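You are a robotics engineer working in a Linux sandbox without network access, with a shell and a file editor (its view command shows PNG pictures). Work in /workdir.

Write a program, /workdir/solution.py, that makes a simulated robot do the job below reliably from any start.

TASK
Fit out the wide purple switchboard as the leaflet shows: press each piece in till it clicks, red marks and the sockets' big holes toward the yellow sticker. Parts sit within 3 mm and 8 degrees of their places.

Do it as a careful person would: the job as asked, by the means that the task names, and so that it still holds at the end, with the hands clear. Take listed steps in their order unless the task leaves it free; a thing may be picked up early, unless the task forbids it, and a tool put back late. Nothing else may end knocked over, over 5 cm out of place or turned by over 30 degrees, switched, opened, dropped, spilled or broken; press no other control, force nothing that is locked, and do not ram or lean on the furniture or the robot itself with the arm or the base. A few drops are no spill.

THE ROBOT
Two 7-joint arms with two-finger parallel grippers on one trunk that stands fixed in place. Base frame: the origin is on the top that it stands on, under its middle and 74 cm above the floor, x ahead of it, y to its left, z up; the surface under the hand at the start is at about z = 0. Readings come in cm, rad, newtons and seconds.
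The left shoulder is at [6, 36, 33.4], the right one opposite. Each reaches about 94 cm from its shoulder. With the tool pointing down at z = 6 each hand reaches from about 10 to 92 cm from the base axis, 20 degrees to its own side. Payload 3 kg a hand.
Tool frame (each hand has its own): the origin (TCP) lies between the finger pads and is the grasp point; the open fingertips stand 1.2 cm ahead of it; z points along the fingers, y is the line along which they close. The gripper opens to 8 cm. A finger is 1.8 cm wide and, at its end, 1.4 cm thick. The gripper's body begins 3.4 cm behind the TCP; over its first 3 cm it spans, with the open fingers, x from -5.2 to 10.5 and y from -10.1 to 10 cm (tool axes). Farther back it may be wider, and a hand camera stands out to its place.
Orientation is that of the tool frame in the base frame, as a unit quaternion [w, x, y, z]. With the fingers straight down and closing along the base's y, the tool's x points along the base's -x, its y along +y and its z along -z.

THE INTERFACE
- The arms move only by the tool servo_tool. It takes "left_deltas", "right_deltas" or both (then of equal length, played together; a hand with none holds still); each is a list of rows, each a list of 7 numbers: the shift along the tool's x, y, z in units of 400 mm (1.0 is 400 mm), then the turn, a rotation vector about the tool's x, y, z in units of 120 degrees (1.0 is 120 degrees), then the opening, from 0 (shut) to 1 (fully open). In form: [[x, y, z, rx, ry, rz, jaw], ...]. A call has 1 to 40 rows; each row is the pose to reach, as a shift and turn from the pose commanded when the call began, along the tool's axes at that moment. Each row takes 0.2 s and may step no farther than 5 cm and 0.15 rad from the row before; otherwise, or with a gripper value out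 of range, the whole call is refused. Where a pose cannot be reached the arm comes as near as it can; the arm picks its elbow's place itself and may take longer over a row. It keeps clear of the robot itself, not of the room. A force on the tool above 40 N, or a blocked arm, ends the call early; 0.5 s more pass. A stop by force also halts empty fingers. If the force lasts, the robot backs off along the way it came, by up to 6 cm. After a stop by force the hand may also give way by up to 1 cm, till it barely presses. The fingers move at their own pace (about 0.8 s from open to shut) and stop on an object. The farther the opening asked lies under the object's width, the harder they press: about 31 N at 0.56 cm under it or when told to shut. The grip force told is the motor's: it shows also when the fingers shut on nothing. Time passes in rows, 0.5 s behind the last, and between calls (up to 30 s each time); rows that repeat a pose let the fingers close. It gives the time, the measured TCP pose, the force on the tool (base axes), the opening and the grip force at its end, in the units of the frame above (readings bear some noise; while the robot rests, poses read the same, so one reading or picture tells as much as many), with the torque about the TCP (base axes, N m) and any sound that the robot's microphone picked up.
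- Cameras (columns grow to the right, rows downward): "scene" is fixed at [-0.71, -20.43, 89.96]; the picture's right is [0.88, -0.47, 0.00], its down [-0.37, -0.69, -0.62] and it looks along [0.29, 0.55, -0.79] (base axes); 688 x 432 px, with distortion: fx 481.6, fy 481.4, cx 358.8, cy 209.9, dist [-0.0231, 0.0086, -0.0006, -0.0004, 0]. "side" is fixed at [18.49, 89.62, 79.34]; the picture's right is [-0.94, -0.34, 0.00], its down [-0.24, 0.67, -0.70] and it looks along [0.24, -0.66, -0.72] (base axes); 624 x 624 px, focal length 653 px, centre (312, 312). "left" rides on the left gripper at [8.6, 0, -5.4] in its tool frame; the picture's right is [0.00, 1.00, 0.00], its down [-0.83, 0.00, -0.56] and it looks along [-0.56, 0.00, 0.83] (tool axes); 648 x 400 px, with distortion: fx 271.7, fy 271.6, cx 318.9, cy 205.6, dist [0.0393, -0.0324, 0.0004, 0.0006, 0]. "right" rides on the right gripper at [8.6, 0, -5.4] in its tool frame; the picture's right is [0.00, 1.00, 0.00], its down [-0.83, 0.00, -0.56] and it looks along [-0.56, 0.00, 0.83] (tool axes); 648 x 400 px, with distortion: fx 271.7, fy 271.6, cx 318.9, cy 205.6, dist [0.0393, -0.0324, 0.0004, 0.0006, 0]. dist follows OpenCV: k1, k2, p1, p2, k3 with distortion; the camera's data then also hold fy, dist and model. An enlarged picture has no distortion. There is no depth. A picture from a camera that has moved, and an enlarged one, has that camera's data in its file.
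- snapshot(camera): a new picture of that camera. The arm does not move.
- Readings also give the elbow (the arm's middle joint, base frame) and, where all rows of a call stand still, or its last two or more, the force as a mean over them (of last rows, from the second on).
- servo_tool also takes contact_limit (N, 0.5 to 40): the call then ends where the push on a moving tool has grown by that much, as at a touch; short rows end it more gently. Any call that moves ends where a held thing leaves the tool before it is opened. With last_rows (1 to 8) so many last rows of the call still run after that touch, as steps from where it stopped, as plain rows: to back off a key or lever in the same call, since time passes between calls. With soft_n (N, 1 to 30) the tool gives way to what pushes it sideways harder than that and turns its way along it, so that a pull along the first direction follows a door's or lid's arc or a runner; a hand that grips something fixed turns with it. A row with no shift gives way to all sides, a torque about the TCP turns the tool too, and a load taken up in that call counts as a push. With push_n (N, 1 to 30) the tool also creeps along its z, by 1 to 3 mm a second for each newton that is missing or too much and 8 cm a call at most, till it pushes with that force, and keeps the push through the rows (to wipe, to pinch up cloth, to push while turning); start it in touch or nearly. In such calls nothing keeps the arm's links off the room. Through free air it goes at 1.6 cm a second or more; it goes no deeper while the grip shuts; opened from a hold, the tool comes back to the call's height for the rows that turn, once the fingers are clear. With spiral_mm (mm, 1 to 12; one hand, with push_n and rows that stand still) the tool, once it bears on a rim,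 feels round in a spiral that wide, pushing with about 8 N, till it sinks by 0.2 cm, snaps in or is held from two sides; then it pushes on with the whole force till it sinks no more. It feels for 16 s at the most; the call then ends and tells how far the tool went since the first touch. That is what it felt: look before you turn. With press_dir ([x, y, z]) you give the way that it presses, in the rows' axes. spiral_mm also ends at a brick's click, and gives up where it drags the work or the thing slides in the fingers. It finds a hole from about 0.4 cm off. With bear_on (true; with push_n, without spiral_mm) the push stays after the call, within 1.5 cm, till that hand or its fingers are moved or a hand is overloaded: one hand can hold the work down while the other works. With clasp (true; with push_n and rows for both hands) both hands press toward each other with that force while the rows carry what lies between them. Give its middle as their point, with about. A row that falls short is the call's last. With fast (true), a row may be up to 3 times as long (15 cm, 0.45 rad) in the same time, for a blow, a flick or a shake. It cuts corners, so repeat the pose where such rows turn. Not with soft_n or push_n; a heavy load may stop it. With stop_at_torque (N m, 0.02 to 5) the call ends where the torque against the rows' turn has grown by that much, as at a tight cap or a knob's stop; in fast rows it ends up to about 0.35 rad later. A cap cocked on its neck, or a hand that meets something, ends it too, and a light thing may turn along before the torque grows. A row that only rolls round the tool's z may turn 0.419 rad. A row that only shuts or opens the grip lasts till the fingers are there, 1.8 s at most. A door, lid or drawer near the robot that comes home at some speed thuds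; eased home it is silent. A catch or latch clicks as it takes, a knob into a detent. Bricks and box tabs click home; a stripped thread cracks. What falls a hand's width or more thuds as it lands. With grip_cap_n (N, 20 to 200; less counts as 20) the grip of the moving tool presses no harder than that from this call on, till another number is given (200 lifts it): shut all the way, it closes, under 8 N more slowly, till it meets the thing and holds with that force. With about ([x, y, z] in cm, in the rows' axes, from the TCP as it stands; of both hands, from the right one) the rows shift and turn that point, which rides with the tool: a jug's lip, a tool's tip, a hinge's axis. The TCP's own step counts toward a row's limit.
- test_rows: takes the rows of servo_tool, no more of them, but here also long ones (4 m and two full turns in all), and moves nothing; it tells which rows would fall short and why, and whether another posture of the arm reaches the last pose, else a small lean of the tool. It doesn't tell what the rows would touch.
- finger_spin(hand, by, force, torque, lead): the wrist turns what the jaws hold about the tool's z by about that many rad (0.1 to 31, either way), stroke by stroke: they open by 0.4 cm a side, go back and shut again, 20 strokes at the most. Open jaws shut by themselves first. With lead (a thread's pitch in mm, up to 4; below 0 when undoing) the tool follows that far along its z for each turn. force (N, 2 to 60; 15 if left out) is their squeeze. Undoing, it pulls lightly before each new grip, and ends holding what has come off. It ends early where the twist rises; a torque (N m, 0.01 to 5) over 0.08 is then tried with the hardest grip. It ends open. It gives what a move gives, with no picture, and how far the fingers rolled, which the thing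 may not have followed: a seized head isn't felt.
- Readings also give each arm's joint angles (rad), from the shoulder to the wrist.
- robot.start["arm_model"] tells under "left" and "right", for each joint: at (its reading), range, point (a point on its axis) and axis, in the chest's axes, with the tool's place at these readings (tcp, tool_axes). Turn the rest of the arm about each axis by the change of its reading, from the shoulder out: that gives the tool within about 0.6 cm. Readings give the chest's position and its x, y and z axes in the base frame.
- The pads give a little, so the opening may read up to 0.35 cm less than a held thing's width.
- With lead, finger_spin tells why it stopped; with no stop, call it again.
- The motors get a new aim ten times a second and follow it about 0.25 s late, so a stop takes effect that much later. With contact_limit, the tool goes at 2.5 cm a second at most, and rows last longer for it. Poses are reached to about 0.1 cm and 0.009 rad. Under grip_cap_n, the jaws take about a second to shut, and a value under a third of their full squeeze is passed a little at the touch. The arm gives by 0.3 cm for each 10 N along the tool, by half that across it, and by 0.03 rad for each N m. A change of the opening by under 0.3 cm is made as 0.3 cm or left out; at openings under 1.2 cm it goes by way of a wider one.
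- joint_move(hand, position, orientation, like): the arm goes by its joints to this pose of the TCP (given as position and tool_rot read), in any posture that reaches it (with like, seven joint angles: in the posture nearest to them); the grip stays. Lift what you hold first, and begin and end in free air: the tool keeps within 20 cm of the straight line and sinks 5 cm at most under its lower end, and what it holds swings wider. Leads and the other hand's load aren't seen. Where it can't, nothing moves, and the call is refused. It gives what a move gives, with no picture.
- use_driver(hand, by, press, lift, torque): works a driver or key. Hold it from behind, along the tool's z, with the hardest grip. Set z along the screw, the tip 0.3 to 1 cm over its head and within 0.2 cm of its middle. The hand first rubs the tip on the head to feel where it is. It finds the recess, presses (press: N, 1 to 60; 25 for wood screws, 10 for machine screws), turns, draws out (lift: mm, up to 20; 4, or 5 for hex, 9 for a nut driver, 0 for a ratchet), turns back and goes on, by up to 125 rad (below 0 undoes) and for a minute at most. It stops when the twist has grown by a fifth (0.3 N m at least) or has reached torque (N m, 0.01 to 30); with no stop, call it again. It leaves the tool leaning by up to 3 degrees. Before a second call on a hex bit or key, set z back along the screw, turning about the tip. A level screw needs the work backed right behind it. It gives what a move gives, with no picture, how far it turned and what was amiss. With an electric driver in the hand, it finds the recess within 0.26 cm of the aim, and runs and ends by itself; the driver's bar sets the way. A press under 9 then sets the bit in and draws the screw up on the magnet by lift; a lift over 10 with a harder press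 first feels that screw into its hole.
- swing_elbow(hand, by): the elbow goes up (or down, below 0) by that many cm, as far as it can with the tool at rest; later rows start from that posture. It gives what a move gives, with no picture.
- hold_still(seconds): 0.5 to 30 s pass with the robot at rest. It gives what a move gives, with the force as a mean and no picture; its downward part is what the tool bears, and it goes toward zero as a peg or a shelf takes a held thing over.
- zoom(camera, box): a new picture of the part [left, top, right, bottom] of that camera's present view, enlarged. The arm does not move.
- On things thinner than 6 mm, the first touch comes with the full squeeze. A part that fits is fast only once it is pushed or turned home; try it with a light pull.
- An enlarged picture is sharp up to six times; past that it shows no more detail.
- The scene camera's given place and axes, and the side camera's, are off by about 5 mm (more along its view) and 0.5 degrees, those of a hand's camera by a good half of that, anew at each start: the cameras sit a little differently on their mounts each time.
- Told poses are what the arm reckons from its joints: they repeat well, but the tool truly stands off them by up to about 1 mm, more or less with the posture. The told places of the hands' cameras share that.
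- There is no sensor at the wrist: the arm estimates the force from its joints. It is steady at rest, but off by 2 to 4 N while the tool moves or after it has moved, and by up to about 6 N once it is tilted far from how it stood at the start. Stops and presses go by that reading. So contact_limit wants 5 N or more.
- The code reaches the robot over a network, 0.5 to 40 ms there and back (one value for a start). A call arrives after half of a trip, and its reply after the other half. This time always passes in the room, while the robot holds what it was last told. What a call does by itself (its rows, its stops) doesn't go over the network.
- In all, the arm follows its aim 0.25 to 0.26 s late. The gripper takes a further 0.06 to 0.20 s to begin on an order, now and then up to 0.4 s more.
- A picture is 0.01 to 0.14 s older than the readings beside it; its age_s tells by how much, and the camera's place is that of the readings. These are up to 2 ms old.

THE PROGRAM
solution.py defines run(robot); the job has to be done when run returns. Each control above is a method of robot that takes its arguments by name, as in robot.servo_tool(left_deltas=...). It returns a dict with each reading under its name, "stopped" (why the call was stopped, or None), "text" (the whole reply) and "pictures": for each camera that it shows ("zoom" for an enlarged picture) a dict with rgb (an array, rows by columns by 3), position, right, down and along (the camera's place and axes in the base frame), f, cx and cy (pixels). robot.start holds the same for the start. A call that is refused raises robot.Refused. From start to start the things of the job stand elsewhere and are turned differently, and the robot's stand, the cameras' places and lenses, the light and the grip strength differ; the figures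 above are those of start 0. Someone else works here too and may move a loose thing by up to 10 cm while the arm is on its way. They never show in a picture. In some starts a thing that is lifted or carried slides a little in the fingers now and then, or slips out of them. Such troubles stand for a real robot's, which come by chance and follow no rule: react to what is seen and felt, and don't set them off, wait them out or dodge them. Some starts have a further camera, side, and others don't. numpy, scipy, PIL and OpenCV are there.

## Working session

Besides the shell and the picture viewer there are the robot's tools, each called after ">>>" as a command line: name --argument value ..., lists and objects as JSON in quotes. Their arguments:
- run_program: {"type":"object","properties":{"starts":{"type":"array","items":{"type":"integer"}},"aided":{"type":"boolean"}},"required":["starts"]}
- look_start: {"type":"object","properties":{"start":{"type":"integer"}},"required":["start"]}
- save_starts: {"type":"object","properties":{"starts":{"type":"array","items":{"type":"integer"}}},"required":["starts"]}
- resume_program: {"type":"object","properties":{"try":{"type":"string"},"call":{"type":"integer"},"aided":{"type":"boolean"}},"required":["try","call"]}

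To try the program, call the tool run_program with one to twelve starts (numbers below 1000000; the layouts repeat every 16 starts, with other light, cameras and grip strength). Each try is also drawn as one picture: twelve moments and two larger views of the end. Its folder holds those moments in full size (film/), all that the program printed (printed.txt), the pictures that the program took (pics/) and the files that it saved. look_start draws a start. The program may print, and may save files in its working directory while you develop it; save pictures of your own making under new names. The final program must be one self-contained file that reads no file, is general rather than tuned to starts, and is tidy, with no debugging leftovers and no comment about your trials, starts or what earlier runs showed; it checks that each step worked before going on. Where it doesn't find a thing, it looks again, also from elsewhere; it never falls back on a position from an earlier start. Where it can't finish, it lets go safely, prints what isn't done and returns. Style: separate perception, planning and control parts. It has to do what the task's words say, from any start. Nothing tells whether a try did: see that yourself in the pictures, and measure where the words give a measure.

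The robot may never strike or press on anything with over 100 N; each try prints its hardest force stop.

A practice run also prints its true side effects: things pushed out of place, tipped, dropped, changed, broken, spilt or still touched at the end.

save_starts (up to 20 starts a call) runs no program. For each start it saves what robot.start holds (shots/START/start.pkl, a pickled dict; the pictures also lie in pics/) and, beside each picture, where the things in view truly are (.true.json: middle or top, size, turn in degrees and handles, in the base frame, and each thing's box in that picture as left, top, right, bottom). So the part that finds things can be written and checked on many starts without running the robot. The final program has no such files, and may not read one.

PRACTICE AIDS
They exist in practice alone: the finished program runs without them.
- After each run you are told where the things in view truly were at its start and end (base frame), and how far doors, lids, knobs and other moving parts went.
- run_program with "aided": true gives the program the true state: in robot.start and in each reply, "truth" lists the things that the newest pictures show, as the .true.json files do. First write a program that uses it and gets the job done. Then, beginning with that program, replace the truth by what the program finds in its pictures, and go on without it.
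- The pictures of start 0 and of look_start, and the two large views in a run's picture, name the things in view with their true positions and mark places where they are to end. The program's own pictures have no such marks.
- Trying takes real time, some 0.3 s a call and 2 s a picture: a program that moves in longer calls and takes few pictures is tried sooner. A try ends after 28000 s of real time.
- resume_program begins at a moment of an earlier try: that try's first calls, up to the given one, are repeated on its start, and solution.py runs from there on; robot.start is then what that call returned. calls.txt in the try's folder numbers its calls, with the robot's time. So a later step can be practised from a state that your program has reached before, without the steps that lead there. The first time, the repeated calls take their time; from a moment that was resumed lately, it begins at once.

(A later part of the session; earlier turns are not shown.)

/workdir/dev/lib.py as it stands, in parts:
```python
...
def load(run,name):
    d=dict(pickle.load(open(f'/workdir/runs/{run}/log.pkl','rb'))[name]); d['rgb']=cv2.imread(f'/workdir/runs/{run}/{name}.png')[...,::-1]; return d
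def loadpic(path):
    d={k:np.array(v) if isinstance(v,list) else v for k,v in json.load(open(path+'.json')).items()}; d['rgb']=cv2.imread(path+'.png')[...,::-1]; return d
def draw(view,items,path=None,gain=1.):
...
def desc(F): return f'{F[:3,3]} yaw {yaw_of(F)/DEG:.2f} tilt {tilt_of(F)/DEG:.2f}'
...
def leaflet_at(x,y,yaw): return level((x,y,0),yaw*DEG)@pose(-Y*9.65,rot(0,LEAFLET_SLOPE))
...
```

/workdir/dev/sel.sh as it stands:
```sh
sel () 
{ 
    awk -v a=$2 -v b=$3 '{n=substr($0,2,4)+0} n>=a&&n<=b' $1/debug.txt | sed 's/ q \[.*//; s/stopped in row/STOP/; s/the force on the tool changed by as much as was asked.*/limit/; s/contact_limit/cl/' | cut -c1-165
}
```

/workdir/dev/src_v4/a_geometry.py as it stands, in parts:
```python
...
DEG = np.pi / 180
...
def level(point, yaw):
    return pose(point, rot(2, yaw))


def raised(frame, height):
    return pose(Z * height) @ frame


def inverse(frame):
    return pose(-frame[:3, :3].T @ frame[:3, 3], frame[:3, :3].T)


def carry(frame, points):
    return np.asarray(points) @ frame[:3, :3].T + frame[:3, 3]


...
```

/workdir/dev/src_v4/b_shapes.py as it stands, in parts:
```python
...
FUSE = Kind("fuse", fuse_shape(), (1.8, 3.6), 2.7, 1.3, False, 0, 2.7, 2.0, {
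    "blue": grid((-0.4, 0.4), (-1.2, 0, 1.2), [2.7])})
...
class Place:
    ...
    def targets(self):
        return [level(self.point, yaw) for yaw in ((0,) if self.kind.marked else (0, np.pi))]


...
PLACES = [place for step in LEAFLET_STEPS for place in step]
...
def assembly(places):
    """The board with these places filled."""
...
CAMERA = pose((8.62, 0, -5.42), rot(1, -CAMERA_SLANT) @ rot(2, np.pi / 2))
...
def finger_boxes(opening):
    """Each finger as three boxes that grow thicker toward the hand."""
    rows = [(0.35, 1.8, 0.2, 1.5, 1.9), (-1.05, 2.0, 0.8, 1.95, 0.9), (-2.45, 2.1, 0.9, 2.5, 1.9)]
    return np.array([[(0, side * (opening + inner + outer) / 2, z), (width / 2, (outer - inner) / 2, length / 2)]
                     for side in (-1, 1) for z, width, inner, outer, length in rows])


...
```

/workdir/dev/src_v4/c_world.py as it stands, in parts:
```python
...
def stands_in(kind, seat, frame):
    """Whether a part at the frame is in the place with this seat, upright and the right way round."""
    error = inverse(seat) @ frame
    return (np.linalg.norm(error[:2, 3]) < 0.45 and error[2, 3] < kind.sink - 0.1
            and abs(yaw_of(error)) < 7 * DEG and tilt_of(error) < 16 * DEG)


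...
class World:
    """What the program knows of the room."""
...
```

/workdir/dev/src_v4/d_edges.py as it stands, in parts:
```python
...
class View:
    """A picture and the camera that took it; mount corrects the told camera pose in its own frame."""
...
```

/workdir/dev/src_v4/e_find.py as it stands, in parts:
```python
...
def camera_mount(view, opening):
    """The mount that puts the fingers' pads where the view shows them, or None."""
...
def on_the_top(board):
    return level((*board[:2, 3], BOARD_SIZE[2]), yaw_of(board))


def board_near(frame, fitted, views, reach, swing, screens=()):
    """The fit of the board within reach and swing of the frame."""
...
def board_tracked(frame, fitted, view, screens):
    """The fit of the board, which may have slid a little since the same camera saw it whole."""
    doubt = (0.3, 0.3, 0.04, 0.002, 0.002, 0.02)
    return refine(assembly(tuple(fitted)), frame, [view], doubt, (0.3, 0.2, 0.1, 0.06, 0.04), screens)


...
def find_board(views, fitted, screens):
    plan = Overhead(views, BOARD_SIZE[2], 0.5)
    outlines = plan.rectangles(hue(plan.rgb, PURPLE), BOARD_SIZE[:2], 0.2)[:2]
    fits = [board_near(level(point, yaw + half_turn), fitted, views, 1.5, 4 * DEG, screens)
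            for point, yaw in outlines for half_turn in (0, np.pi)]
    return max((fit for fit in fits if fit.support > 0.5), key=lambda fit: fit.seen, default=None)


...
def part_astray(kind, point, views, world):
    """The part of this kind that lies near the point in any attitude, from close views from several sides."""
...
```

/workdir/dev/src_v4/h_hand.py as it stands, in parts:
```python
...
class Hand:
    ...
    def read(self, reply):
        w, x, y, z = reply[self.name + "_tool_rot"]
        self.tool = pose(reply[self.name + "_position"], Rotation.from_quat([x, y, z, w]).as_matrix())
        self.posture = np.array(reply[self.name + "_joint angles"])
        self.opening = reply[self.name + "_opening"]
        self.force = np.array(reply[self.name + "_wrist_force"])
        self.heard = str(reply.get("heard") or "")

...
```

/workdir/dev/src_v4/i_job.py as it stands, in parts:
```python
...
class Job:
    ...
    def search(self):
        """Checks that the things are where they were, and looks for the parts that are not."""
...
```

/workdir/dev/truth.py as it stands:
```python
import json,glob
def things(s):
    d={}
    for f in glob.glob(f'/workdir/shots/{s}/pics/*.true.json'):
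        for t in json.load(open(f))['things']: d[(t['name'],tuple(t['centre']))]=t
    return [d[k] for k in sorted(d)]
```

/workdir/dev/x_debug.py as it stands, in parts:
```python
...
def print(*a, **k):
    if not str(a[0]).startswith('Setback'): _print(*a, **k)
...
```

```bash
cd /workdir; cp dev/final_v4.py solution.py; sed -n 1,475p src/e_find.py
```

```text
# ======================================================================================================
# Perception: finding the things
# ======================================================================================================

def camera_mount(view, opening):
    """The mount that puts the fingers' pads where the view shows them, or None."""
    tool, pads, axes = view.told @ inverse(CAMERA), pad_shape(opening), view.told[:3, :3]
    frames = [pose(depth * axes[:, 2]) @ tool for depth in span(1.8, 0.2)]
    fits = [refine(pads, frame, [view], [1] * 3 + [0.004] * 3, (0.25, 0.15, 0.08, 0.04, 0.04), prior=tool)
            for frame in sweep(pads, frames, grid(span(1.2, 0.1), span(1.2, 0.1), [0]) @ axes.T, [view], 0.1)]
    fit = max(fits, key=lambda fit: fit.seen)
    return inverse(view.told) @ tool @ inverse(fit.frame) @ view.frame if fit.support > 0.75 else None


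def ramp(value, zero, one):
    return np.clip((value - zero) / (one - zero), 0, 1)


def hue(rgb, tint):
    """How much of the tint the colours have, whatever their brightness."""
    return rgb @ (tint - tint.mean()).astype(np.float32) / (rgb.mean(-1) + 10)


def visible(points, view, screens):
    seen = view.shows(points)
    for frame, boxes in screens:
        seen &= ~hidden(points, view.eye, frame, boxes, 0.1).any(1)
    return seen


def colours(points, views, screens):
    return np.concatenate([view.colour(points)[visible(points, view, screens)] for view in views])


def likeness(kind, frame, views, screens=()):
    """0 to 1: how well the worst of the kind's spots has its colour. Red and blue ones are allowed some glare."""
    found = {name: colours(carry(frame, spots), views, screens) for name, spots in kind.spots.items()}
    if not all(map(len, found.values())):
        return 0.0
    white = np.percentile(found["pale"], 80, axis=0) + 1 if "pale" in found else np.full(3, 150.0)
    worst = ramp(abs(hue(white, BLUE)), 0.7, 0.45) * ramp(abs(hue(white, PURPLE)), 0.3, 0.2)
    for name, rgb in found.items():
        rgb = 150 * rgb / white
        red, blue, light = hue(rgb, RED), hue(rgb, BLUE), rgb.mean(1) / 150
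        grey = ramp(abs(red), 0.45, 0.25)
        marked = ramp(red, 0.1, 0.45)
        scores = {"red": 0.8 * marked.max() + 0.2 * marked.mean(), "blue": ramp(blue.mean(), 0.2, 0.55),
                  "dark": grey * ramp(light, 0.95, 0.6), "grey": grey,
                  "pale": np.minimum(ramp(light, 0.35, 0.75), ramp(abs(red), 0.3, 0.1))}
        worst = min(worst, scores[name].min())
    return float(worst)


def stands_out(kind, frame, views, screens):
    """0 to 1: whether the face differs from what lies round it, on every side that shows but one."""
    if kind is KNOB:
        return 1.0
    steps, half = [], np.r_[kind.size, 0] / 2
    for out in (X, Y, -X, -Y):
        rim = Z * kind.top + half * out + span(0.6, 0.3)[:, None] * half * np.cross(Z, out)
        inside, outside = (colours(carry(frame, rim + offset * out), views, screens) for offset in (-0.22, 1.0))
        if len(inside) and len(outside):
            inside, outside = np.median(inside, axis=0), np.median(outside, axis=0)
            steps.append((inside - outside) @ (BLUE if kind is FUSE else PALE) / (inside.mean() + 10))
    scores = ramp(np.sort(steps), 0.03, 0.15)
    return float(scores[1] * (0.6 + 0.4 * scores[0])) if len(steps) > 2 else 0.0


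SURE, LIKELY = 0.6, 0.3                     # scores of a part that is found, and of one worth a closer look
LYING = (1, 1, 0.001, 0.001, 0.001, 0.3)    # the doubt in the pose of a thing that stands on a known level


def lookalikes(kind):
    """The kinds with the same outline, this one first."""
    return [kind] + [other for other in KINDS if other is not kind and (other.size, other.top) == (kind.size, kind.top)]


def recognise(kind, frame, views, screens=(), doubt=LYING):
    """The part whose outline is near the frame. Its colours tell whether it is of another kind or turned round."""
    reaches = (0.4, 0.25, 0.15, 0.1)
    frame = refine(kind.shape, frame, views, doubt, reaches, screens).frame
    options = [(other, frame @ turn) for other in lookalikes(kind) for turn in other.turns()]
    looks = [likeness(*option, views, screens) for option in options]
    kind, frame = options[np.argmax(looks) if max(looks) > looks[0] + 0.1 else 0]
    fit = refine(kind.shape, frame, views, doubt, reaches[1:], screens)
    looks = likeness(kind, fit.frame, views, screens) * stands_out(kind, fit.frame, views, screens)
    outline = fit.support * ramp(fit.seen, 8, 20)
    return Part(kind, fit.frame, outline * looks, outline)


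def part_near(kind, frame, views, reach, swing, screens=(), doubt=LYING):
    """The part that lies within reach and swing of where one of this kind is expected."""
    step = max(reach / 10, 0.15)
    frames = [frame @ level((0, 0, 0), yaw) for yaw in span(swing, 10 * DEG)]
    starts = sweep(kind.shape, frames, grid(span(reach, step), span(reach, step), [0]), views, step, screens, keep=3)
    parts = [recognise(kind, start, views, screens, doubt) for start in starts]
    return max(parts, key=lambda part: part.score + part.outline)


def pointing(kind, fit, view):
    """The fit; that of a knob turned to the line through the middle of its red mark."""
    if kind is not KNOB:
        return fit
    across, along = span(0.56, 0.02), np.arange(0.25, 1.05, 0.02)
    points = carry(fit.frame, grid(across, along, [KNOB.top])).reshape(len(across), len(along), 3)
    red = view.at(view.project(points)) @ RED
    low, high = np.percentile(red, (10, 87))
    red = ramp((red - low) / (high - low + 1e-6), 0.25, 0.75) + 1e-9
    middles = across @ red / red.sum(0)
    slope, offset = np.polyfit(along, middles, 1)
    straight = np.std(middles - slope * along - offset) < 0.015 and abs(slope) < 0.4
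    return replace(fit, frame=fit.frame @ pose(turn=rot(2, -np.arctan(slope)))) if straight else fit


def part_in_hand(kind, hold, view, opening):
    """The fit of the held part, which may have slid along the pads or turned between them."""
    tool = view.told @ inverse(CAMERA)
    axes, screens, expected = tool[:3, :3], [(tool, finger_boxes(opening))], tool @ hold
    doubt = (0.3, 0.015, 0.3, 0.012, 0.05, 0.3 if kind is KNOB else 0.012)
    slides = grid(span(0.9, 0.1), [0], span(0.7, 0.1)) @ axes.T
    starts = sweep(kind.silhouette, [expected], slides, [view], 0.1, screens)
    fits = [refine(kind.silhouette, start, [view], doubt, (0.15, 0.1, 0.06, 0.04, 0.04), screens, axes, expected)
            for start in [expected] + starts]
    return pointing(kind, max(fits, key=lambda fit: fit.seen * (1 - 0.15 * apart(fit.frame, expected)[0])), view)


def part_in_place(kind, seat, view, screens):
    """The fit of a part that stands in its place, however deep; if that is poor, of one that leans in it."""
    doubt = (0.04, 0.04, 1, 0.02, 0.02, 0.2 if kind is KNOB else 0.03)
    best = max((refine(kind.body, raised(seat, height), [view], doubt, (0.12, 0.08, 0.04, 0.04), screens)
                for height in np.arange(0, kind.sink, 0.12)), key=lambda fit: fit.support)
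    if best.support > 0.65:
        return pointing(kind, best, view)
    starts = [raised(seat, kind.sink - depth) @ pose(turn=rot(axis, lean * DEG))
              for depth, axis, lean in itertools.product((0.3, 0.55, 0.8), (0, 1), (-10, 10))]
    leaning = max((refine(kind.body, start, [view], (0.1, 0.1, 0.5, 0.1, 0.1, 0.05), (0.25, 0.15, 0.08, 0.04), screens)
                   for start in starts), key=lambda fit: fit.support)
    return pointing(kind, leaning if leaning.support > best.support + 0.15 else best, view)


def on_the_top(board):
    return level((*board[:2, 3], BOARD_SIZE[2]), yaw_of(board))


def board_near(frame, fitted, views, reach, swing, screens=()):
    """The fit of the board within reach and swing of the frame."""
    shape, step = assembly(tuple(fitted)), max(reach / 12, 0.2)
    frames = [frame @ level((0, 0, 0), yaw) for yaw in span(swing, 2 * DEG)]
    starts = sweep(shape, frames, grid(span(reach, step), span(reach, step), [0]), views, step, screens, keep=2)
    doubt, reaches = (2, 2, 0.3, 0.008, 0.008, 0.1), [r for r in (0.6, 0.4, 0.2, 0.1, 0.06, 0.04) if r <= 2 * step]
    return max((refine(shape, start, views, doubt, reaches, screens) for start in starts), key=lambda fit: fit.seen)


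def board_tracked(frame, fitted, view, screens):
    """The fit of the board, which may have slid a little since the same camera saw it whole."""
    doubt = (0.3, 0.3, 0.04, 0.002, 0.002, 0.02)
    return refine(assembly(tuple(fitted)), frame, [view], doubt, (0.3, 0.2, 0.1, 0.06, 0.04), screens)


class Overhead:
    """The views from one point, laid flat onto a level plane."""
    CORNER, EXTENT = np.array([-8.0, -45.0]), np.array([80, 125])

    def __init__(self, views, height, cell):
        self.eye, self.cell = views[0].eye, cell
        xs, ys = (low + np.arange(0, extent, cell) for low, extent in zip(self.CORNER, self.EXTENT))
        self.points = grid(xs, ys, [height]).reshape(len(xs), len(ys), 3)
        self.rgb = np.zeros(self.points.shape, np.float32)
        for view in views:
            smooth = cv2.GaussianBlur(view.rgb, (0, 0), 0.4 * cell * view.focal[0] / (self.eye[2] - height))
            inside = view.shows(self.points, 0)
            self.rgb[inside] = view.at(view.project(self.points), smooth)[inside]

    def under(self, point, top, level_height):
        """Where a thing stands on that level if its top, this high over it, shows at the point."""
        stretch = (level_height + top - self.eye[2]) / (point[..., 2:] - self.eye[2])
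        return self.eye + (point - self.eye) * stretch - Z * top

    def peaks(self, score, least, spacing):
        reach = 2 * int(spacing / self.cell) + 1
        found = np.argwhere((score >= cv2.dilate(score, np.ones((reach, reach)))) & (score > least))
        return sorted(map(tuple, found), key=lambda index: -score[index])

    def blobs(self, tint, radius, least):
        """Points that have more of the tint than their surroundings."""
        near, far = (cv2.GaussianBlur(hue(self.rgb, tint), (0, 0), r / self.cell) for r in (radius, 5 * radius))
        return [self.points[index] for index in self.peaks(near - far, least, 2)]

    def rectangles(self, signal, size, least):
        """Middles and yaws of the rectangles of this size in which the signal is higher than round them."""
        side = int(np.hypot(*signal.shape))
        middle = np.array(signal.shape[::-1]) / 2
        smooth = cv2.GaussianBlur(signal, (0, 0), 1)
        best, yaws = np.zeros_like(signal), np.zeros_like(signal)
        for yaw in range(0, 90, 5):
            warp = cv2.getRotationMatrix2D(middle, -yaw, 1)
            warp[:, 2] += side / 2 - middle
            image = cv2.warpAffine(smooth, warp, (side, side))
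            slopes = [cv2.Sobel(image, cv2.CV_32F, *order, scale=1 / 8) for order in ((0, 1), (1, 0))]
            steep = cv2.magnitude(*slopes)
            rises = [slope * slope * slope / (steep * steep * (steep + 0.04) + 1e-9) for slope in slopes]
            for quarter in (0, 1):
                rows, columns = np.roll(size, quarter) / self.cell
                lines = (cv2.blur(rises[0], (int(0.4 * columns) * 2 + 1, 1)),
                         cv2.blur(rises[1], (1, int(0.4 * rows) * 2 + 1)))
                sides = [sign * np.roll(lines[axis], sign * round(length / 2), axis)
                         for axis, length in enumerate((rows, columns)) for sign in (1, -1)]
                score = sum(sides) / 6 + functools.reduce(np.minimum, sides) / 3
                score = cv2.warpAffine(score, warp, signal.shape[::-1], flags=cv2.WARP_INVERSE_MAP | cv2.INTER_LINEAR)
                yaws[score > best] = (yaw + 90 * quarter) * DEG
                best = np.maximum(best, score)
        return [(self.points[index], yaws[index]) for index in self.peaks(best, least, min(size) / 2)]


def find_board(views, fitted, screens):
    plan = Overhead(views, BOARD_SIZE[2], 0.5)
    outlines = plan.rectangles(hue(plan.rgb, PURPLE), BOARD_SIZE[:2], 0.2)[:2]
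    fits = [board_near(level(point, yaw + half_turn), fitted, views, 1.5, 4 * DEG, screens)
            for point, yaw in outlines for half_turn in (0, np.pi)]
    return max((fit for fit in fits if fit.support > 0.5), key=lambda fit: fit.seen, default=None)


def find_leaflets(sights, board):
    """The poses of the leaflets that stand along the far side of the top. Behind the board a poorer fit will do."""
    views, screens = [view for views, _ in sights for view in views], [fingers for _, fingers in sights]
    fits, shifts, lean = [], grid(span(12, 0.8), span(8, 0.8), [0]), pose(turn=rot(0, LEAFLET_SLOPE))
    for y in range(-64, 100, 16):
        frames = [level((50, y, 0), yaw - np.pi / 2) @ lean for yaw in span(9 * DEG, 3 * DEG)]
        fits += [refine(LEAFLET, frame, views, (3, 3, 0.01, 0.003, 0.003, 0.1), (2, 1.5, 1.5), screens, slack=0.9)
                 for frame in sweep(LEAFLET, frames, shifts, views, 0.8, screens, keep=2)]
    leaflets = []
    for fit in sorted(fits, key=lambda fit: -fit.seen * fit.support):
        least = 0.5 if abs(fit.frame[1, 3] - board[1, 3]) < 15 else 0.72
        if fit.support > least and fit.seen > 60 and all(apart(fit.frame, other)[0] > 40 for other in leaflets):
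            leaflets.append(fit.frame)
    return leaflets


def find_parts(views, screens, height=0.0):
    """The parts that stand on the level of this height. screens are the known things that hide some of it."""
    plan = Overhead(views, height + 1.9, 0.14)
    parts = []

    def showing(point):
        shown = [view for view in views if view.shows(point + span(3, 3)[:, None] * (1, 1, 0), 0).any()]
        return shown if any(visible(point[None], view, screens)[0] for view in shown) else []

    light = np.log(plan.rgb[..., 1] + 20)
    for kinds in ((BLANK,), (SOCKET, REGULATOR)):
        for (point, yaw), kind in itertools.product(plan.rectangles(light, kinds[0].size, 0.3)[:40], kinds):
            if showing(point):
                frame = level(plan.under(point, kind.top, height), yaw)
                parts.append(recognise(kind, frame, showing(point), screens))
    plates = [part for part in parts if part.score > LIKELY]
    for kind, points, swing in ((KNOB, plan.blobs(RED, 0.2, 0.12), 0), (FUSE, plan.blobs(BLUE, 0.6, 0.2), np.pi / 2)):
        points = [point for point in points if showing(point) and not any(plate.covers(point, 0) for plate in plates)]
        parts += [part_near(kind, pose(plan.under(point, kind.top, height)), showing(point), 1.2, swing, screens)
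                  for point in points[:20]]
    return parts


@functools.cache
def attitudes(kind, tilts, step=15 * DEG):
    """Poses about the kind's middle with these tilts, leaving out those that have the same outline."""
    period = 1 if kind is KNOB else 6 if kind.size == SQUARE else 12
    found = []
    for tilt in np.radians(tilts):
        headings = np.linspace(0, 2 * np.pi, max(int(2 * np.pi * np.sin(tilt) / step), 1), endpoint=False)
        spins = range(0, period, 6 if len(tilts) < 5 and len(headings) > 1 else 1)
        found += [pose(turn=rot(2, heading) @ rot(0, tilt) @ rot(2, spin * step)) @ pose(-Z * kind.crown / 2)
                  for heading in headings for spin in spins]
    return found


def nearby(things, point, reach=9):
    kept = [(frame, boxes[Solids([(frame, boxes)]).distances(point[None])[0] < reach]) for frame, boxes in things]
    return [(frame, boxes) for frame, boxes in kept if len(boxes)]


def odd_spots(views, screens, board):
    """Points on the top or the board where something shows that is not known."""
    plan = Overhead(views, 1.2, 0.4)
    smooth = np.clip(plan.rgb, 0, 255).astype(np.uint8)
    contrast = abs(np.log((smooth + 10.0) / (cv2.medianBlur(smooth, 31) + 10.0))).max(-1)
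    odd = cv2.erode(((contrast > 0.15) & (smooth.max(-1) > 0)).astype(np.uint8), np.ones((2, 2)))
    points = plan.points[odd > 0]
    lifted = plan.under(points, 0, board[2, 3] + 1)
    aboard = (abs(carry(inverse(board), lifted)[:, :2]) < np.divide(BOARD_SIZE[:2], 2) + 1).all(1)
    points = np.where(aboard[:, None], lifted, points)
    for frame, boxes in screens:
        points = points[~hidden(points, plan.eye, frame, boxes, 0.4).any(1)]
    crowd = (cdist(points, points) < 2).sum(1)
    spots = np.zeros((0, 3))
    for point in points[np.argsort(-crowd)][np.sort(crowd)[::-1] >= 8]:
        if (np.linalg.norm(spots - point, axis=1) > 3.2).all():
            spots = np.vstack([spots, point])
    return spots


def colour_of_top(views, screens, board):
    around = carry(board, grid(span(20, 2), span(14, 2), [-BOARD_SIZE[2]]))
    return np.median(colours(around, views, screens), axis=0) + 1


def tone(kind, frame, views, screens, top):
    """0 to 1: whether what shows at the frame is pale, dark or blue as the kind is, against the top's colour."""
    x, y = np.divide(kind.size, 2) - (0.75 if kind is KNOB else 0.45)
    height = kind.top - (0.8 if kind in (KNOB, FUSE) else PLATE / 2)
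    rgb = colours(carry(frame, grid((-x, 0, x), (-y, 0, y), [height])), views, screens) / top
    if not len(rgb):
        return 0.0
    light, grey = rgb.mean(1), ramp(np.ptp(rgb, axis=1) / (rgb.mean(1) + 0.1), 0.5, 0.3)
    shares = {KNOB: grey * ramp(light, 1.2, 0.85), FUSE: ramp(hue(100 * rgb, BLUE), 0.15, 0.45)}
    return float(ramp(shares.get(kind, grey * ramp(light, 1.0, 1.3)).mean(), 0.2, 0.75))


def glimpse(kind, point, views, screens, top):
    """The part of this kind that may lie near the point, upright or not, in views from afar."""
    views, screens = [view for view in views if view.shows(point[None], -20)[0]], nearby(screens, point)
    frames = [pose(point) @ attitude for attitude in attitudes(kind, (0, 72, 180))]
    parts = []
    for start in sweep(kind.contour, frames, grid(span(2.1, 0.3), span(2.1, 0.3), [0]), views, 0.3, keep=3):
        fit = refine(kind.contour, start, views, (1, 1, 0.5, 0.2, 0.2, 0.2), (0.4, 0.3, 0.2), screens, slack=0.08)
        looks = 0.3 + 0.7 * tone(kind, fit.frame, views, screens, top)
        parts.append(Part(kind, fit.frame, fit.support * ramp(fit.seen, 10, 26) * looks))
    return max(parts, key=lambda part: part.score)


def has_gone(part, sights):
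    """Whether views that should show the part do not. A sight is the views from one point with their screens."""
    corners, scores = part.kind.bounds(part.frame), []
    for views, screens in sights:
        if np.any([visible(corners, view, screens) for view in views], axis=0).all():
            seen = part_near(part.kind, part.frame, views, 0.6, 0, screens)
            scores.append(max(seen.outline - 0.15, seen.score) * (apart(seen.frame, part.frame)[0] < 1))
    return max(scores, default=1) < 0.35


def is_known(part, world):
    """Whether the part is just a second sighting of a loose or fitted one."""
    others = world.loose + [Part(place.kind, world.board @ pose(place.point)) for place in world.fitted]
    return any(np.linalg.norm((other.middle - part.middle)[:2]) < 1.2 for other in others
               if (other.kind in (KNOB, FUSE)) == (part.kind in (KNOB, FUSE)))


def find_leads(views, screens, world):
    """Glimpses of what may be the missing parts. Those far from where one was last seen count for less."""
    def remoteness(points):
        return cdist(np.reshape(points, (-1, 3))[:, :2], np.reshape(world.last_seen, (-1, 3))[:, :2]).min(1, initial=40)

    spots, top = odd_spots(views, screens, world.board), colour_of_top(views, screens, world.board)
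    kinds = {(kind.size, kind.top): kind for kind in world.missing_kinds()}.values()
    nearest = spots[np.argsort(remoteness(spots))[:120]]
    leads = [glimpse(kind, spot, views, screens, top) for spot in nearest for kind in kinds]
    return [replace(lead, score=lead.score - remoteness(lead.middle)[0] / 80)
            for lead in leads if not is_known(lead, world)]


def can_rest(kind, frame, things, world):
    """0 to 1: whether a part at the frame touches the top or the things, and enters nothing but an open place."""
    points = carry(frame, kind.corners)
    holes = [Part(place.kind, world.board @ pose(place.point)) for place in world.open_places()]
    clear = np.array([not any(hole.covers(point, 0) for hole in holes) for point in points])
    gaps = np.minimum(Solids(things).distances(points).min(1), points[:, 2])
    return float(ramp(gaps[clear].min(initial=0), -0.8, -0.35) * ramp(gaps.min(), 1.2, 0.6))


def stray_fits(kind, starts, views, screens, rating):
    """The best few fits from these starts, and from those turned over or stood level."""
    def fitted(start, doubt=(2, 2, 2, 0.3, 0.3, 0.3)):
        return refine(kind.contour, start, views, doubt, (0.5, 0.4, 0.25, 0.15, 0.1), screens, slack=0.08)

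    fits = [fitted(fit.frame) for fit in sorted(map(fitted, starts), key=rating, reverse=True)[:8]]
    fits += [fitted(fit.frame @ kind.turned_over) for fit in fits[:4]]
    return fits + [fitted(level(carry(fit.frame, Z * kind.top) * (1, 1, 0), yaw_of(fit.frame)), LYING)
                   for fit in fits if tilt_of(fit.frame) < 20 * DEG and abs(fit.frame[2, 3]) < 0.7]


def bore_shown(frame, views, screens):
    """0 to 1: how well the bore of a knob at the frame shows in its underside."""
    underside = frame @ pose(turn=rot(1, np.pi))
    facing = [view for view in views if unit(view.eye - frame[:3, 3]) @ underside[:3, 2] > 0.25]
    fit = refine(KNOB_BORE, underside, facing, [0.1] * 3 + [0.01] * 3, (0.2, 0.1), screens, slack=0.05)
    return float(ramp(fit.support, 0.45, 0.8))


def stray_part(kind, fit, views, screens):
    """The part of the fit, turned as its marks tell where its face shows, and resting on or over the top."""
    frame, looks = raised(fit.frame, max(-lowest(fit.frame, kind.shape.boxes), 0)), 0.7
    facing = [view for view in views if unit(view.eye - carry(frame, Z * kind.top)) @ frame[:3, 2] > 0.3]
    if facing:
        turns = [fit.frame @ turn for turn in kind.turns()]
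        verdict = max if kind is FUSE else np.median
        scores = [verdict([likeness(kind, turn, [view], screens) for view in facing]) for turn in turns]
        shaded = tilt_of(frame) > 45 * DEG
        frame, looks = frame @ kind.turns()[np.argmax(scores)], max(*scores, looks * shaded)
    if facing and kind is KNOB:
        frame = refine(kind.shape, frame, facing, [0.001] * 5 + [0.3], (0.3, 0.15, 0.1), screens, frame[:3, :3]).frame
    if kind is KNOB:
        looks *= ramp(tilt_of(frame) / DEG, 105, 95) * (1 - bore_shown(fit.frame @ kind.turned_over, views, screens))
        looks = max(looks, bore_shown(fit.frame, views, screens))
    outline = fit.support * ramp(fit.seen / np.sqrt(len(views)), 12, 30)
    return Part(kind, frame, outline * (0.3 + 0.7 * looks), fit.support)


def stray_again(part, views, screens):
    """The stray part as further close views show it. They may tell that a knob's ends were mixed up."""
    kind, doubt = part.kind, (0.2, 0.2, 0.1, 0.03, 0.03, 0.05)
    fit = refine(kind.contour, part.frame, views, doubt, (0.4, 0.25, 0.15, 0.1), screens, slack=0.08)
    frame = fit.frame if apart(fit.frame, part.frame)[0] > 0.3 else part.frame
    if kind is KNOB and bore_shown(fit.frame @ kind.turned_over, views, screens) > 0.5:
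        frame = frame @ kind.turned_over
    return Part(kind, frame, fit.support if fit.seen else 1)


def part_astray(kind, point, views, world):
    """The part of this kind that lies near the point in any attitude, from close views from several sides."""
    things = world.large_things() + world.small_things()
    shape, screens, every_way = kind.contour, nearby(things, point), attitudes(kind, tuple(range(0, 181, 15)))

    def rating(fit):
        return fit.seen * fit.support * can_rest(kind, fit.frame, things, world)

    starts = []
    for view in (views[0], views[-1]):
        frames = [pose(point) @ attitude for attitude in every_way]
        across = sweep(shape, frames, grid(span(2.4, 0.4), span(2.4, 0.4), [0]), [view], 0.5, keep=60)
        starts += sweep(shape, across, span(2.4, 0.3)[:, None] * unit(point - view.eye), views, 0.4, screens, keep=30)
    fits = stray_fits(kind, starts, views, screens, rating)
    best = max(fits, key=rating)
    if 0.4 < best.support < 0.9:
        frames = [pose(Part(kind, best.frame).middle) @ attitude for attitude in every_way]
        starts = sweep(shape, frames, grid(*[span(0.3, 0.3)] * 3), views, 0.3, screens, keep=40)
        fits += stray_fits(kind, starts, views, screens, rating)
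    rated = []
    for fit in fits:
        part = stray_part(kind, fit, views, screens)
        part.score *= can_rest(kind, fit.frame, things, world)
        rated.append((part.score * fit.seen * (1 if part.stray else 1.2), part))
    return max(rated, key=lambda entry: entry[0])[1]


def likeliest(parts, kinds):
    """For each of the kinds the best of the parts that does not lie where a better one does."""
    chosen, taken, wanted = [], [], list(kinds)
    for part in sorted(parts, key=lambda part: -part.score):
        if part.score > LIKELY and all(not other.covers(part.frame[:3, 3], 1.0) for other in taken):
            taken.append(part)
            if part.kind in wanted:
                wanted.remove(part.kind)
                chosen.append(part)
    return chosen


def find_clutter(sights, fixed, world):
    """Points where the strongly coloured things of other jobs may stand: no view shows the bare top behind them."""
    points = grid(np.arange(0, 68), np.arange(-45, 80), (2.5, 4, 5.5))
    views, screens = [view for views, _ in sights for view in views], [fingers for _, fingers in sights]
    known = fixed + world.large_things() + world.small_things()
    top = colour_of_top(views, known + screens, world.board)
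    coloured, bare = np.zeros((2, len(points)), bool)
    for view in views:
        index = np.flatnonzero(view.shows(points) & ~bare)
        if len(index):
            rgb = view.colour(points[index]) / top
            strong = (np.ptp(rgb, axis=1) > 0.6 * rgb.mean(1) + 0.05) & (rgb[:, 1] < rgb.max(1))
            index, strong = (values[visible(points[index], view, screens)] for values in (index, strong))
            bare[index[~strong]] = True
            index = index[strong]
            behind = view.eye + (points[index] - view.eye) * view.eye[2] / (view.eye[2] - points[index, 2:])
            explained = [hidden(behind, view.eye, frame, boxes, 1.2).any(1) for frame, boxes in known]
            coloured[index[~np.any(explained, axis=0)]] = True
    return points[coloured & ~bare]
```

```bash
cd /workdir/dev; export OMP_NUM_THREADS=1; cat > f47.py <<'E'
exec(open('lib.py').read())
R='/workdir/runs/047_start4110/pics/'
def pv(n,mount=np.eye(4)): return View(loadpic(R+f'{n:03d}_zoom'),mount)
mount=camera_mount(pv(4),8.0); print(mount[:3,3]); mountL=camera_mount(pv(2),8.0)
fitted=PLACES[:-1]; place=PLACES[-1]
def tool(v): return v.told@inverse(CAMERA)
if __name__=='__main__':
    v=pv(413,mount); board=level((31.6,9.5,5),-np.pi/2)
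    fit=board_near(board,fitted,[v],1.5,2*DEG,[(tool(v),finger_boxes(3.5))]); print(desc(fit.frame),fit.support,fit.seen); board=fit.frame
    for n,o in ((416,3.5),(421,4.2),(426,4.2)):
        v=pv(n,mount); seat=board@place.targets()[0]
        sc=[(tool(v),finger_boxes(o)),(raised(seat,.3),FUSE.shape.boxes)]
        fit=board_tracked(board,fitted,v,sc); print(n,desc(fit.frame),fit.support,fit.seen,inverse(board)[:3,:3]@(fit.frame-board)[:3,3])
        im=draw(v,[(assembly(tuple(fitted)),fit.frame,sc)],f'o{n}.png',1.6)
        if n==426:
            f2=board_near(on_the_top(board),fitted,[v],1.5,2*DEG,sc); print('near',desc(f2.frame),f2.support,f2.seen)
            draw(v,[(assembly(tuple(fitted)),f2.frame,sc)],f'o{n}b.png',1.6)
        board=fit.frame
    cv2.imwrite('m.png',np.vstack([np.hstack([cv2.imread(f'o{n}.png') for n in r]) for r in ((416,421),(426,'426b'))]))
E
python3 f47.py
```

```text
[ 0.096 -0.324 -0.76 ]
[31.469  9.538  4.789] yaw -90.02 tilt 0.11 0.9804650719336101 343.16277517676355
416 [31.469  9.524  4.787] yaw -89.99 tilt 0.14 0.9447504138588009 125.65180504322052 [ 0.014  0.001 -0.002]
421 [31.471  9.514  4.774] yaw -89.97 tilt 0.16 0.9100040285503818 116.93551766872406 [ 0.01   0.002 -0.013]
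426 [31.418  9.613  4.779] yaw -90.07 tilt 0.16 0.24402965675203164 35.87235954254865 [-0.099 -0.053  0.004]
near [32.382  9.763  4.771] yaw -92.64 tilt 0.23 0.9370221142904668 148.04949405789375
```

View /workdir/dev/m.png

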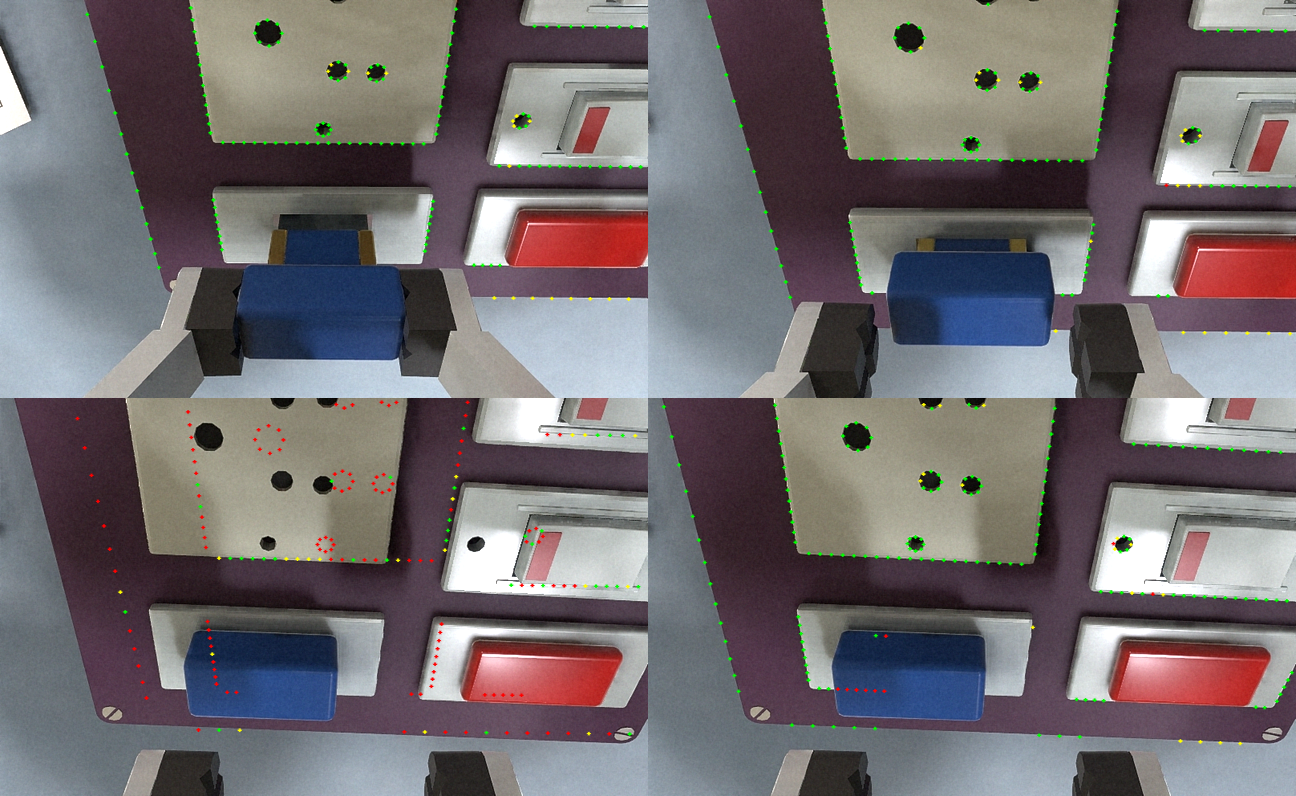

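```bash
cd /workdir/dev; export OMP_NUM_THREADS=1; cat > f47b.py <<'E'
exec(open('f47.py').read().split("if __name__")[0])
calls=[l.split() for l in open('/workdir/runs/047_start4110/calls.txt')]
z=[c for c in calls if c[3]=='zoom']; fs=sorted(glob.glob(R+'*_zoom.json'))
num={int(c[0]):int(os.path.basename(f)[:3]) for f,c in zip(fs,z)}
w=World(); w.fitted=list(fitted)
for cs,m in (((386,387,388,389),mount),((394,395,396,397),mountL)):
    vs=[pv(num[c],m) for c in cs]; f=find_board(vs,w.fitted,[(tool(vs[0]),finger_boxes(8))]); print(desc(f.frame),f.support,f.seen)
    if w.board is None or f.seen>best: w.board,best=on_the_top(f.frame),f.seen
w.leaflets=[leaflet_at(56.9,9.5,-90),leaflet_at(56.9,-50.5,-90)]
for c in (403,405,407,409): print(c,num[c],json.load(open(R+f'{num[c]:03d}_zoom.json'))['position'])
vs=[pv(num[c],mount) for c in (403,405,407)]
seat=w.board@place.targets()[0]
p=part_astray(FUSE,carry(seat,Z*1.3),vs,w); print(desc(p.frame),p.score); print('err',desc(inverse(seat)@p.frame),[stands_in(FUSE,w.board@t,p.frame) for t in place.targets()])
f=board_near(w.board,w.fitted,vs,1.5,2*DEG); print('board in close views',desc(f.frame),f.support,f.seen)
ims=[draw(v,[(FUSE.shape,p.frame)],None,1.5) for v in vs+[pv(num[409],mount)]]
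ims=[cv2.resize(i,(648,400)) for i in ims]
cv2.imwrite('m.png',np.vstack([np.hstack(ims[:2]),np.hstack(ims[2:])]))
E
python3 f47b.py; cd ../runs; grep -n "board_tracked\|board_near\|=====" 048_start4110/debug.txt | tail -12 | cut -c1-150
```

```text
[ 0.096 -0.324 -0.76 ]
[32.358  9.648  4.657] yaw -92.73 tilt 0.25 0.9540336667015595 693.5824756920338
[32.162  9.586  4.949] yaw -92.66 tilt 0.41 0.969554732004706 807.6390917599201
403 449 [35.7, 20.3, 28.65]
405 451 [39.62, 12.43, 28.88]
407 453 [27.76, 20.5, 28.79]
409 455 [36.32, 28.61, 19.26]
[35.797 21.086  4.709] yaw 87.96 tilt 29.66 0.8377455829405434
err [-0.856  0.097  0.659] yaw -179.38 tilt 29.66 [np.False_, np.False_]
board in close views [32.351  9.64   4.785] yaw -92.67 tilt 0.09 0.9040391039761945 623.7869817435742
435:[ 324 t 622.6 r  539] board_tracked [31.83  9.41  4.78] y-89.8 t0.1 sup 0.96 n 134 (0.1s)
442:[ 329 t 631.2 r  547] board_tracked [31.81  9.41  4.78] y-89.8 t0.2 sup 0.98 n 143 (0.1s)
446:[ 330 t 632.8 r  548] next_transfer =========== knob (9.1, 3, 0.37) left from [ 24.2  -12.01  -0.  ] y16.5 t0.0 cost 1.1 grasp 0.0 w 2.6 p0 r0 o0.
460:[ 342 t 656.4 r  565] board_near [31.8   9.47  4.96] y-89.8 t0.2 sup 0.93 n 467 (0.4s)
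465:[ 345 t 661.0 r  569] board_tracked [31.82  9.47  4.96] y-89.9 t0.2 sup 0.93 n 215 (0.1s)
469:[ 349 t 666.8 r  575] board_tracked [31.81  9.48  4.95] y-90.0 t0.2 sup 0.95 n 137 (0.1s)
476:[ 354 t 674.7 r  581] board_tracked [31.82  9.47  4.95] y-90.0 t0.2 sup 0.95 n 140 (0.1s)
480:[ 355 t 676.1 r  582] next_transfer =========== fuse (-10.8, 3, -0.95) right from [14.48 -0.59  0.  ] y-20.5 t0.0 cost 2.6 grasp 0.0 w 3.6 p0 r0 o
499:[ 372 t 707.2 r  606] board_near [31.82  9.43  4.8 ] y-89.8 t0.2 sup 0.97 n 337 (0.4s)
504:[ 375 t 712.1 r  611] board_tracked [31.83  9.4   4.79] y-89.7 t0.2 sup 0.93 n 130 (0.1s)
508:[ 379 t 717.6 r  616] board_tracked [31.82  9.41  4.78] y-89.7 t0.2 sup 0.94 n 122 (0.1s)
515:[ 384 t 727.4 r  624] board_tracked [31.84  9.43  4.77] y-89.7 t0.2 sup 0.98 n 139 (0.1s)
```

View /workdir/dev/m.png

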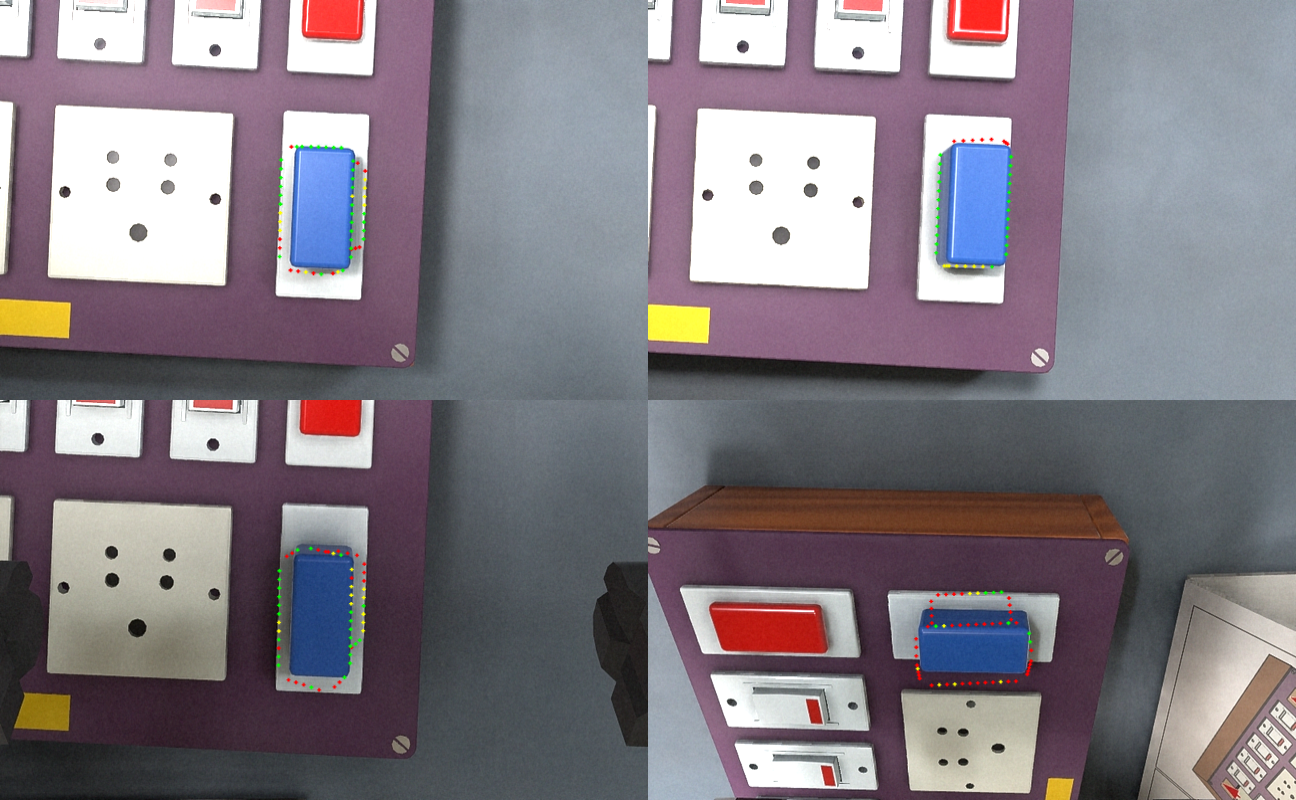

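```bash
cd /workdir/runs; . ../dev/sel.sh; sel 048_start4110 376 386 | grep -v "zoom" | cut -c1-175; cat > ../dev/sh1.py <<'E'
import glob,re,numpy as np,collections
rows=[];fails=collections.Counter();nrun=0
for f in sorted(glob.glob('/workdir/runs/0[2-4]*/debug.txt')):
    nrun+=1;prev=None;kind=None;press=None
    for line in open(f):
        m=re.search(r'=========== (.*?) (\(.*?\)) (\w+)',line)
        if m: kind,pl,hand=m[1],np.array(eval(m[2])[:2]),m[3];prev=None
        m=re.search(r"contact_limit': (28|33|37)\}",line)
        if m: press=line
        m=re.search(r'board_(tracked|near) \[(.*?)\] y(\S+) t\S+ sup (\S+) n (\S+)',line)
        if m and kind:
            p=np.array(m[2].split(),float);a=np.radians(float(m[3]));q=p[:2]+np.array([[np.cos(a),-np.sin(a)],[np.sin(a),np.cos(a)]])@pl
            if press and prev is not None and m[1]=='tracked': rows.append((np.linalg.norm(q-prev),float(m[4]),kind,hand,f.split('/')[3],line[1:5],q-prev,press))
            prev=q;press=None
        m=re.search(r'SETBACK (.*(stand in its|switchboard|click).*)',line)
        if m: fails[m[1],f.split('/')[3]]+=1
d=np.array([r[0] for r in rows]);print(nrun,'runs',len(d),'presses',np.percentile(d,[50,90,99,99.9]))
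for k in set(r[2] for r in rows): print(k,np.percentile([r[0] for r in rows if r[2]==k],[50,90,99]).round(2))
for r in sorted(rows,key=lambda r:-r[0])[:10]+sorted(rows,key=lambda r:r[1])[:6]: print('%.2f'%r[0],*r[1:6],r[6].round(2),re.search(r'F \[.*?\]',r[7])[0])
print(fails)
E
python3 ../dev/sh1.py
```

```text
[ 376 t 715.8 r  614]       servo r 15 {'cl': 7} [34.8  20.19  7.1 ] F [0.1 0.8 4.3] o 3.52  
[ 377 t 716.7 r  615]       servo r 1  [34.82 20.14  6.94] F [ 0.  -1.   1.1] o 4.23  
[ 378 t 717.6 r  615]       servo r 2  [34.79 20.1   8.69] F [0.6 0.  0.4] o 4.23  
[ 379 t 717.6 r  616] board_tracked [31.82  9.41  4.78] y-89.7 t0.2 sup 0.94 n 122 (0.1s)
[ 379 t 717.6 r  616] part_in_place [34.79 20.25  4.39] y-89.6 t1.1 sup 0.85 n 35 (0.2s)
[ 379 t 717.6 r  616] height_in_place fuse 0.564 (0.3s)
[ 380 t 719.2 r  617]       servo r 1  [34.78 20.11  8.68] F [0.7 0.  0.4] o 0.0  
[ 381 t 720.5 r  617]       servo r 4 {'cl': 12} [34.79 20.23  8.67] F [ 0.3 -1.4  1.1] o 0.0  
[ 382 t 726.0 r  622]       servo r 38 {'cl': 28} [34.78 20.25  7.97] F [-0.7 -2.   4. ] o 0.0 STOP 25 (right hand): limit
[ 383 t 727.4 r  623]       servo r 2  [34.82 20.21 10.08] F [ 0.2 -1.1  0.3] o 4.16  
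[ 384 t 727.4 r  624] board_tracked [31.84  9.43  4.77] y-89.7 t0.2 sup 0.98 n 139 (0.1s)
[ 384 t 727.4 r  624] part_in_place [34.8  20.25  3.8 ] y-89.5 t0.6 sup 1.00 n 28 (0.2s)
[ 384 t 727.4 r  624] height_in_place fuse -0.005 (0.3s)
[ 385 t 729.0 r  625]       servo r 4  [34.79 20.23 14.19] F [ 0.9 -1.4 -0.3] o 4.16  
[ 386 t 730.3 r  626]       joint r 0  [45.91 12.08 28.14] F [ 0.3 -1.   0.9] o 4.16  
112 runs 986 presses [0.02236068 0.05656854 0.15725807 0.26249585]
fuse holder [0.03 0.08 0.18]
neon indicator [0.03 0.07 0.17]
socket [0.02 0.06 0.17]
blank [0.02 0.04 0.1 ]
switch [0.02 0.05 0.12]
knob [0.02 0.04 0.09]
fuse [0.02 0.04 0.18]
regulator [0.02 0.04 0.1 ]
0.38 0.4 fuse right 041_start68  475 [-0.36  0.12] F [-0.1  0.3  4.3]
0.26 0.98 switch left 022_start2  229 [0.26 0.02] F [-0.7  0.3  5.1]
0.21 0.98 fuse holder right 039_start70  127 [0.01 0.21] F [-0.7 -2.2  1.1]
0.20 0.95 socket right 026_start2   44 [0.1  0.17] F [-0.1 -0.9  1.7]
0.20 0.99 neon indicator right 041_start82  418 [0.05 0.19] F [-0.4  1.   2. ]
0.19 0.97 socket right 023_start6   77 [0.11 0.16] F [-1.   0.1  1.1]
0.17 0.97 fuse holder right 035_start10  136 [0.08 0.15] F [ 0.2 -1.1  3.4]
0.16 0.96 socket right 041_start82   69 [0.11 0.12] F [-0.4  0.6  0.6]
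0.16 0.98 neon indicator right 039_start66  384 [0.07 0.14] F [-1.3 -1.2  1.3]
0.16 0.94 switch right 041_start82  353 [0.06 0.15] F [-0.9 -2.   3. ]
0.38 0.4 fuse right 041_start68  475 [-0.36  0.12] F [-0.1  0.3  4.3]
0.03 0.64 blank right 023_start9  616 [0.01 0.03] F [-0.8 -0.9  3.7]
0.05 0.75 blank left 029_start11  521 [ 0.05 -0.02] F [-0.9  0.2  2.5]
0.01 0.76 blank left 041_start78  300 [ 0.   -0.01] F [-0.1  0.   2.8]
0.02 0.76 blank left 042_start83  351 [0.02 0.  ] F [0.2 0.2 2.8]
0.04 0.77 switch right 029_start8  236 [-0.01  0.04] F [0.  0.1 3. ]
Counter({('the switchboard is not where it was', '041_start68'): 2, ('the fuse holder does not stand in its place', '026_start12'): 1, ('the fuse does not stand in its place', '026_start2'): 1, ('the fuse holder does not stand in its place', '026_start5'): 1, ('the fuse does not click home', '028_start0'): 1, ('the fuse does not click home', '039_start67'): 1, ('the fuse does not click home', '039_start68'): 1, ('the switchboard and its leaflet are not to be seen', '040_start1013'): 1, ('the fuse holder does not stand in its place', '042_start80'): 1, ('the fuse does not stand in its place', '045_start69'): 1, ('the fuse does not stand in its place', '045_start75'): 1})
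```

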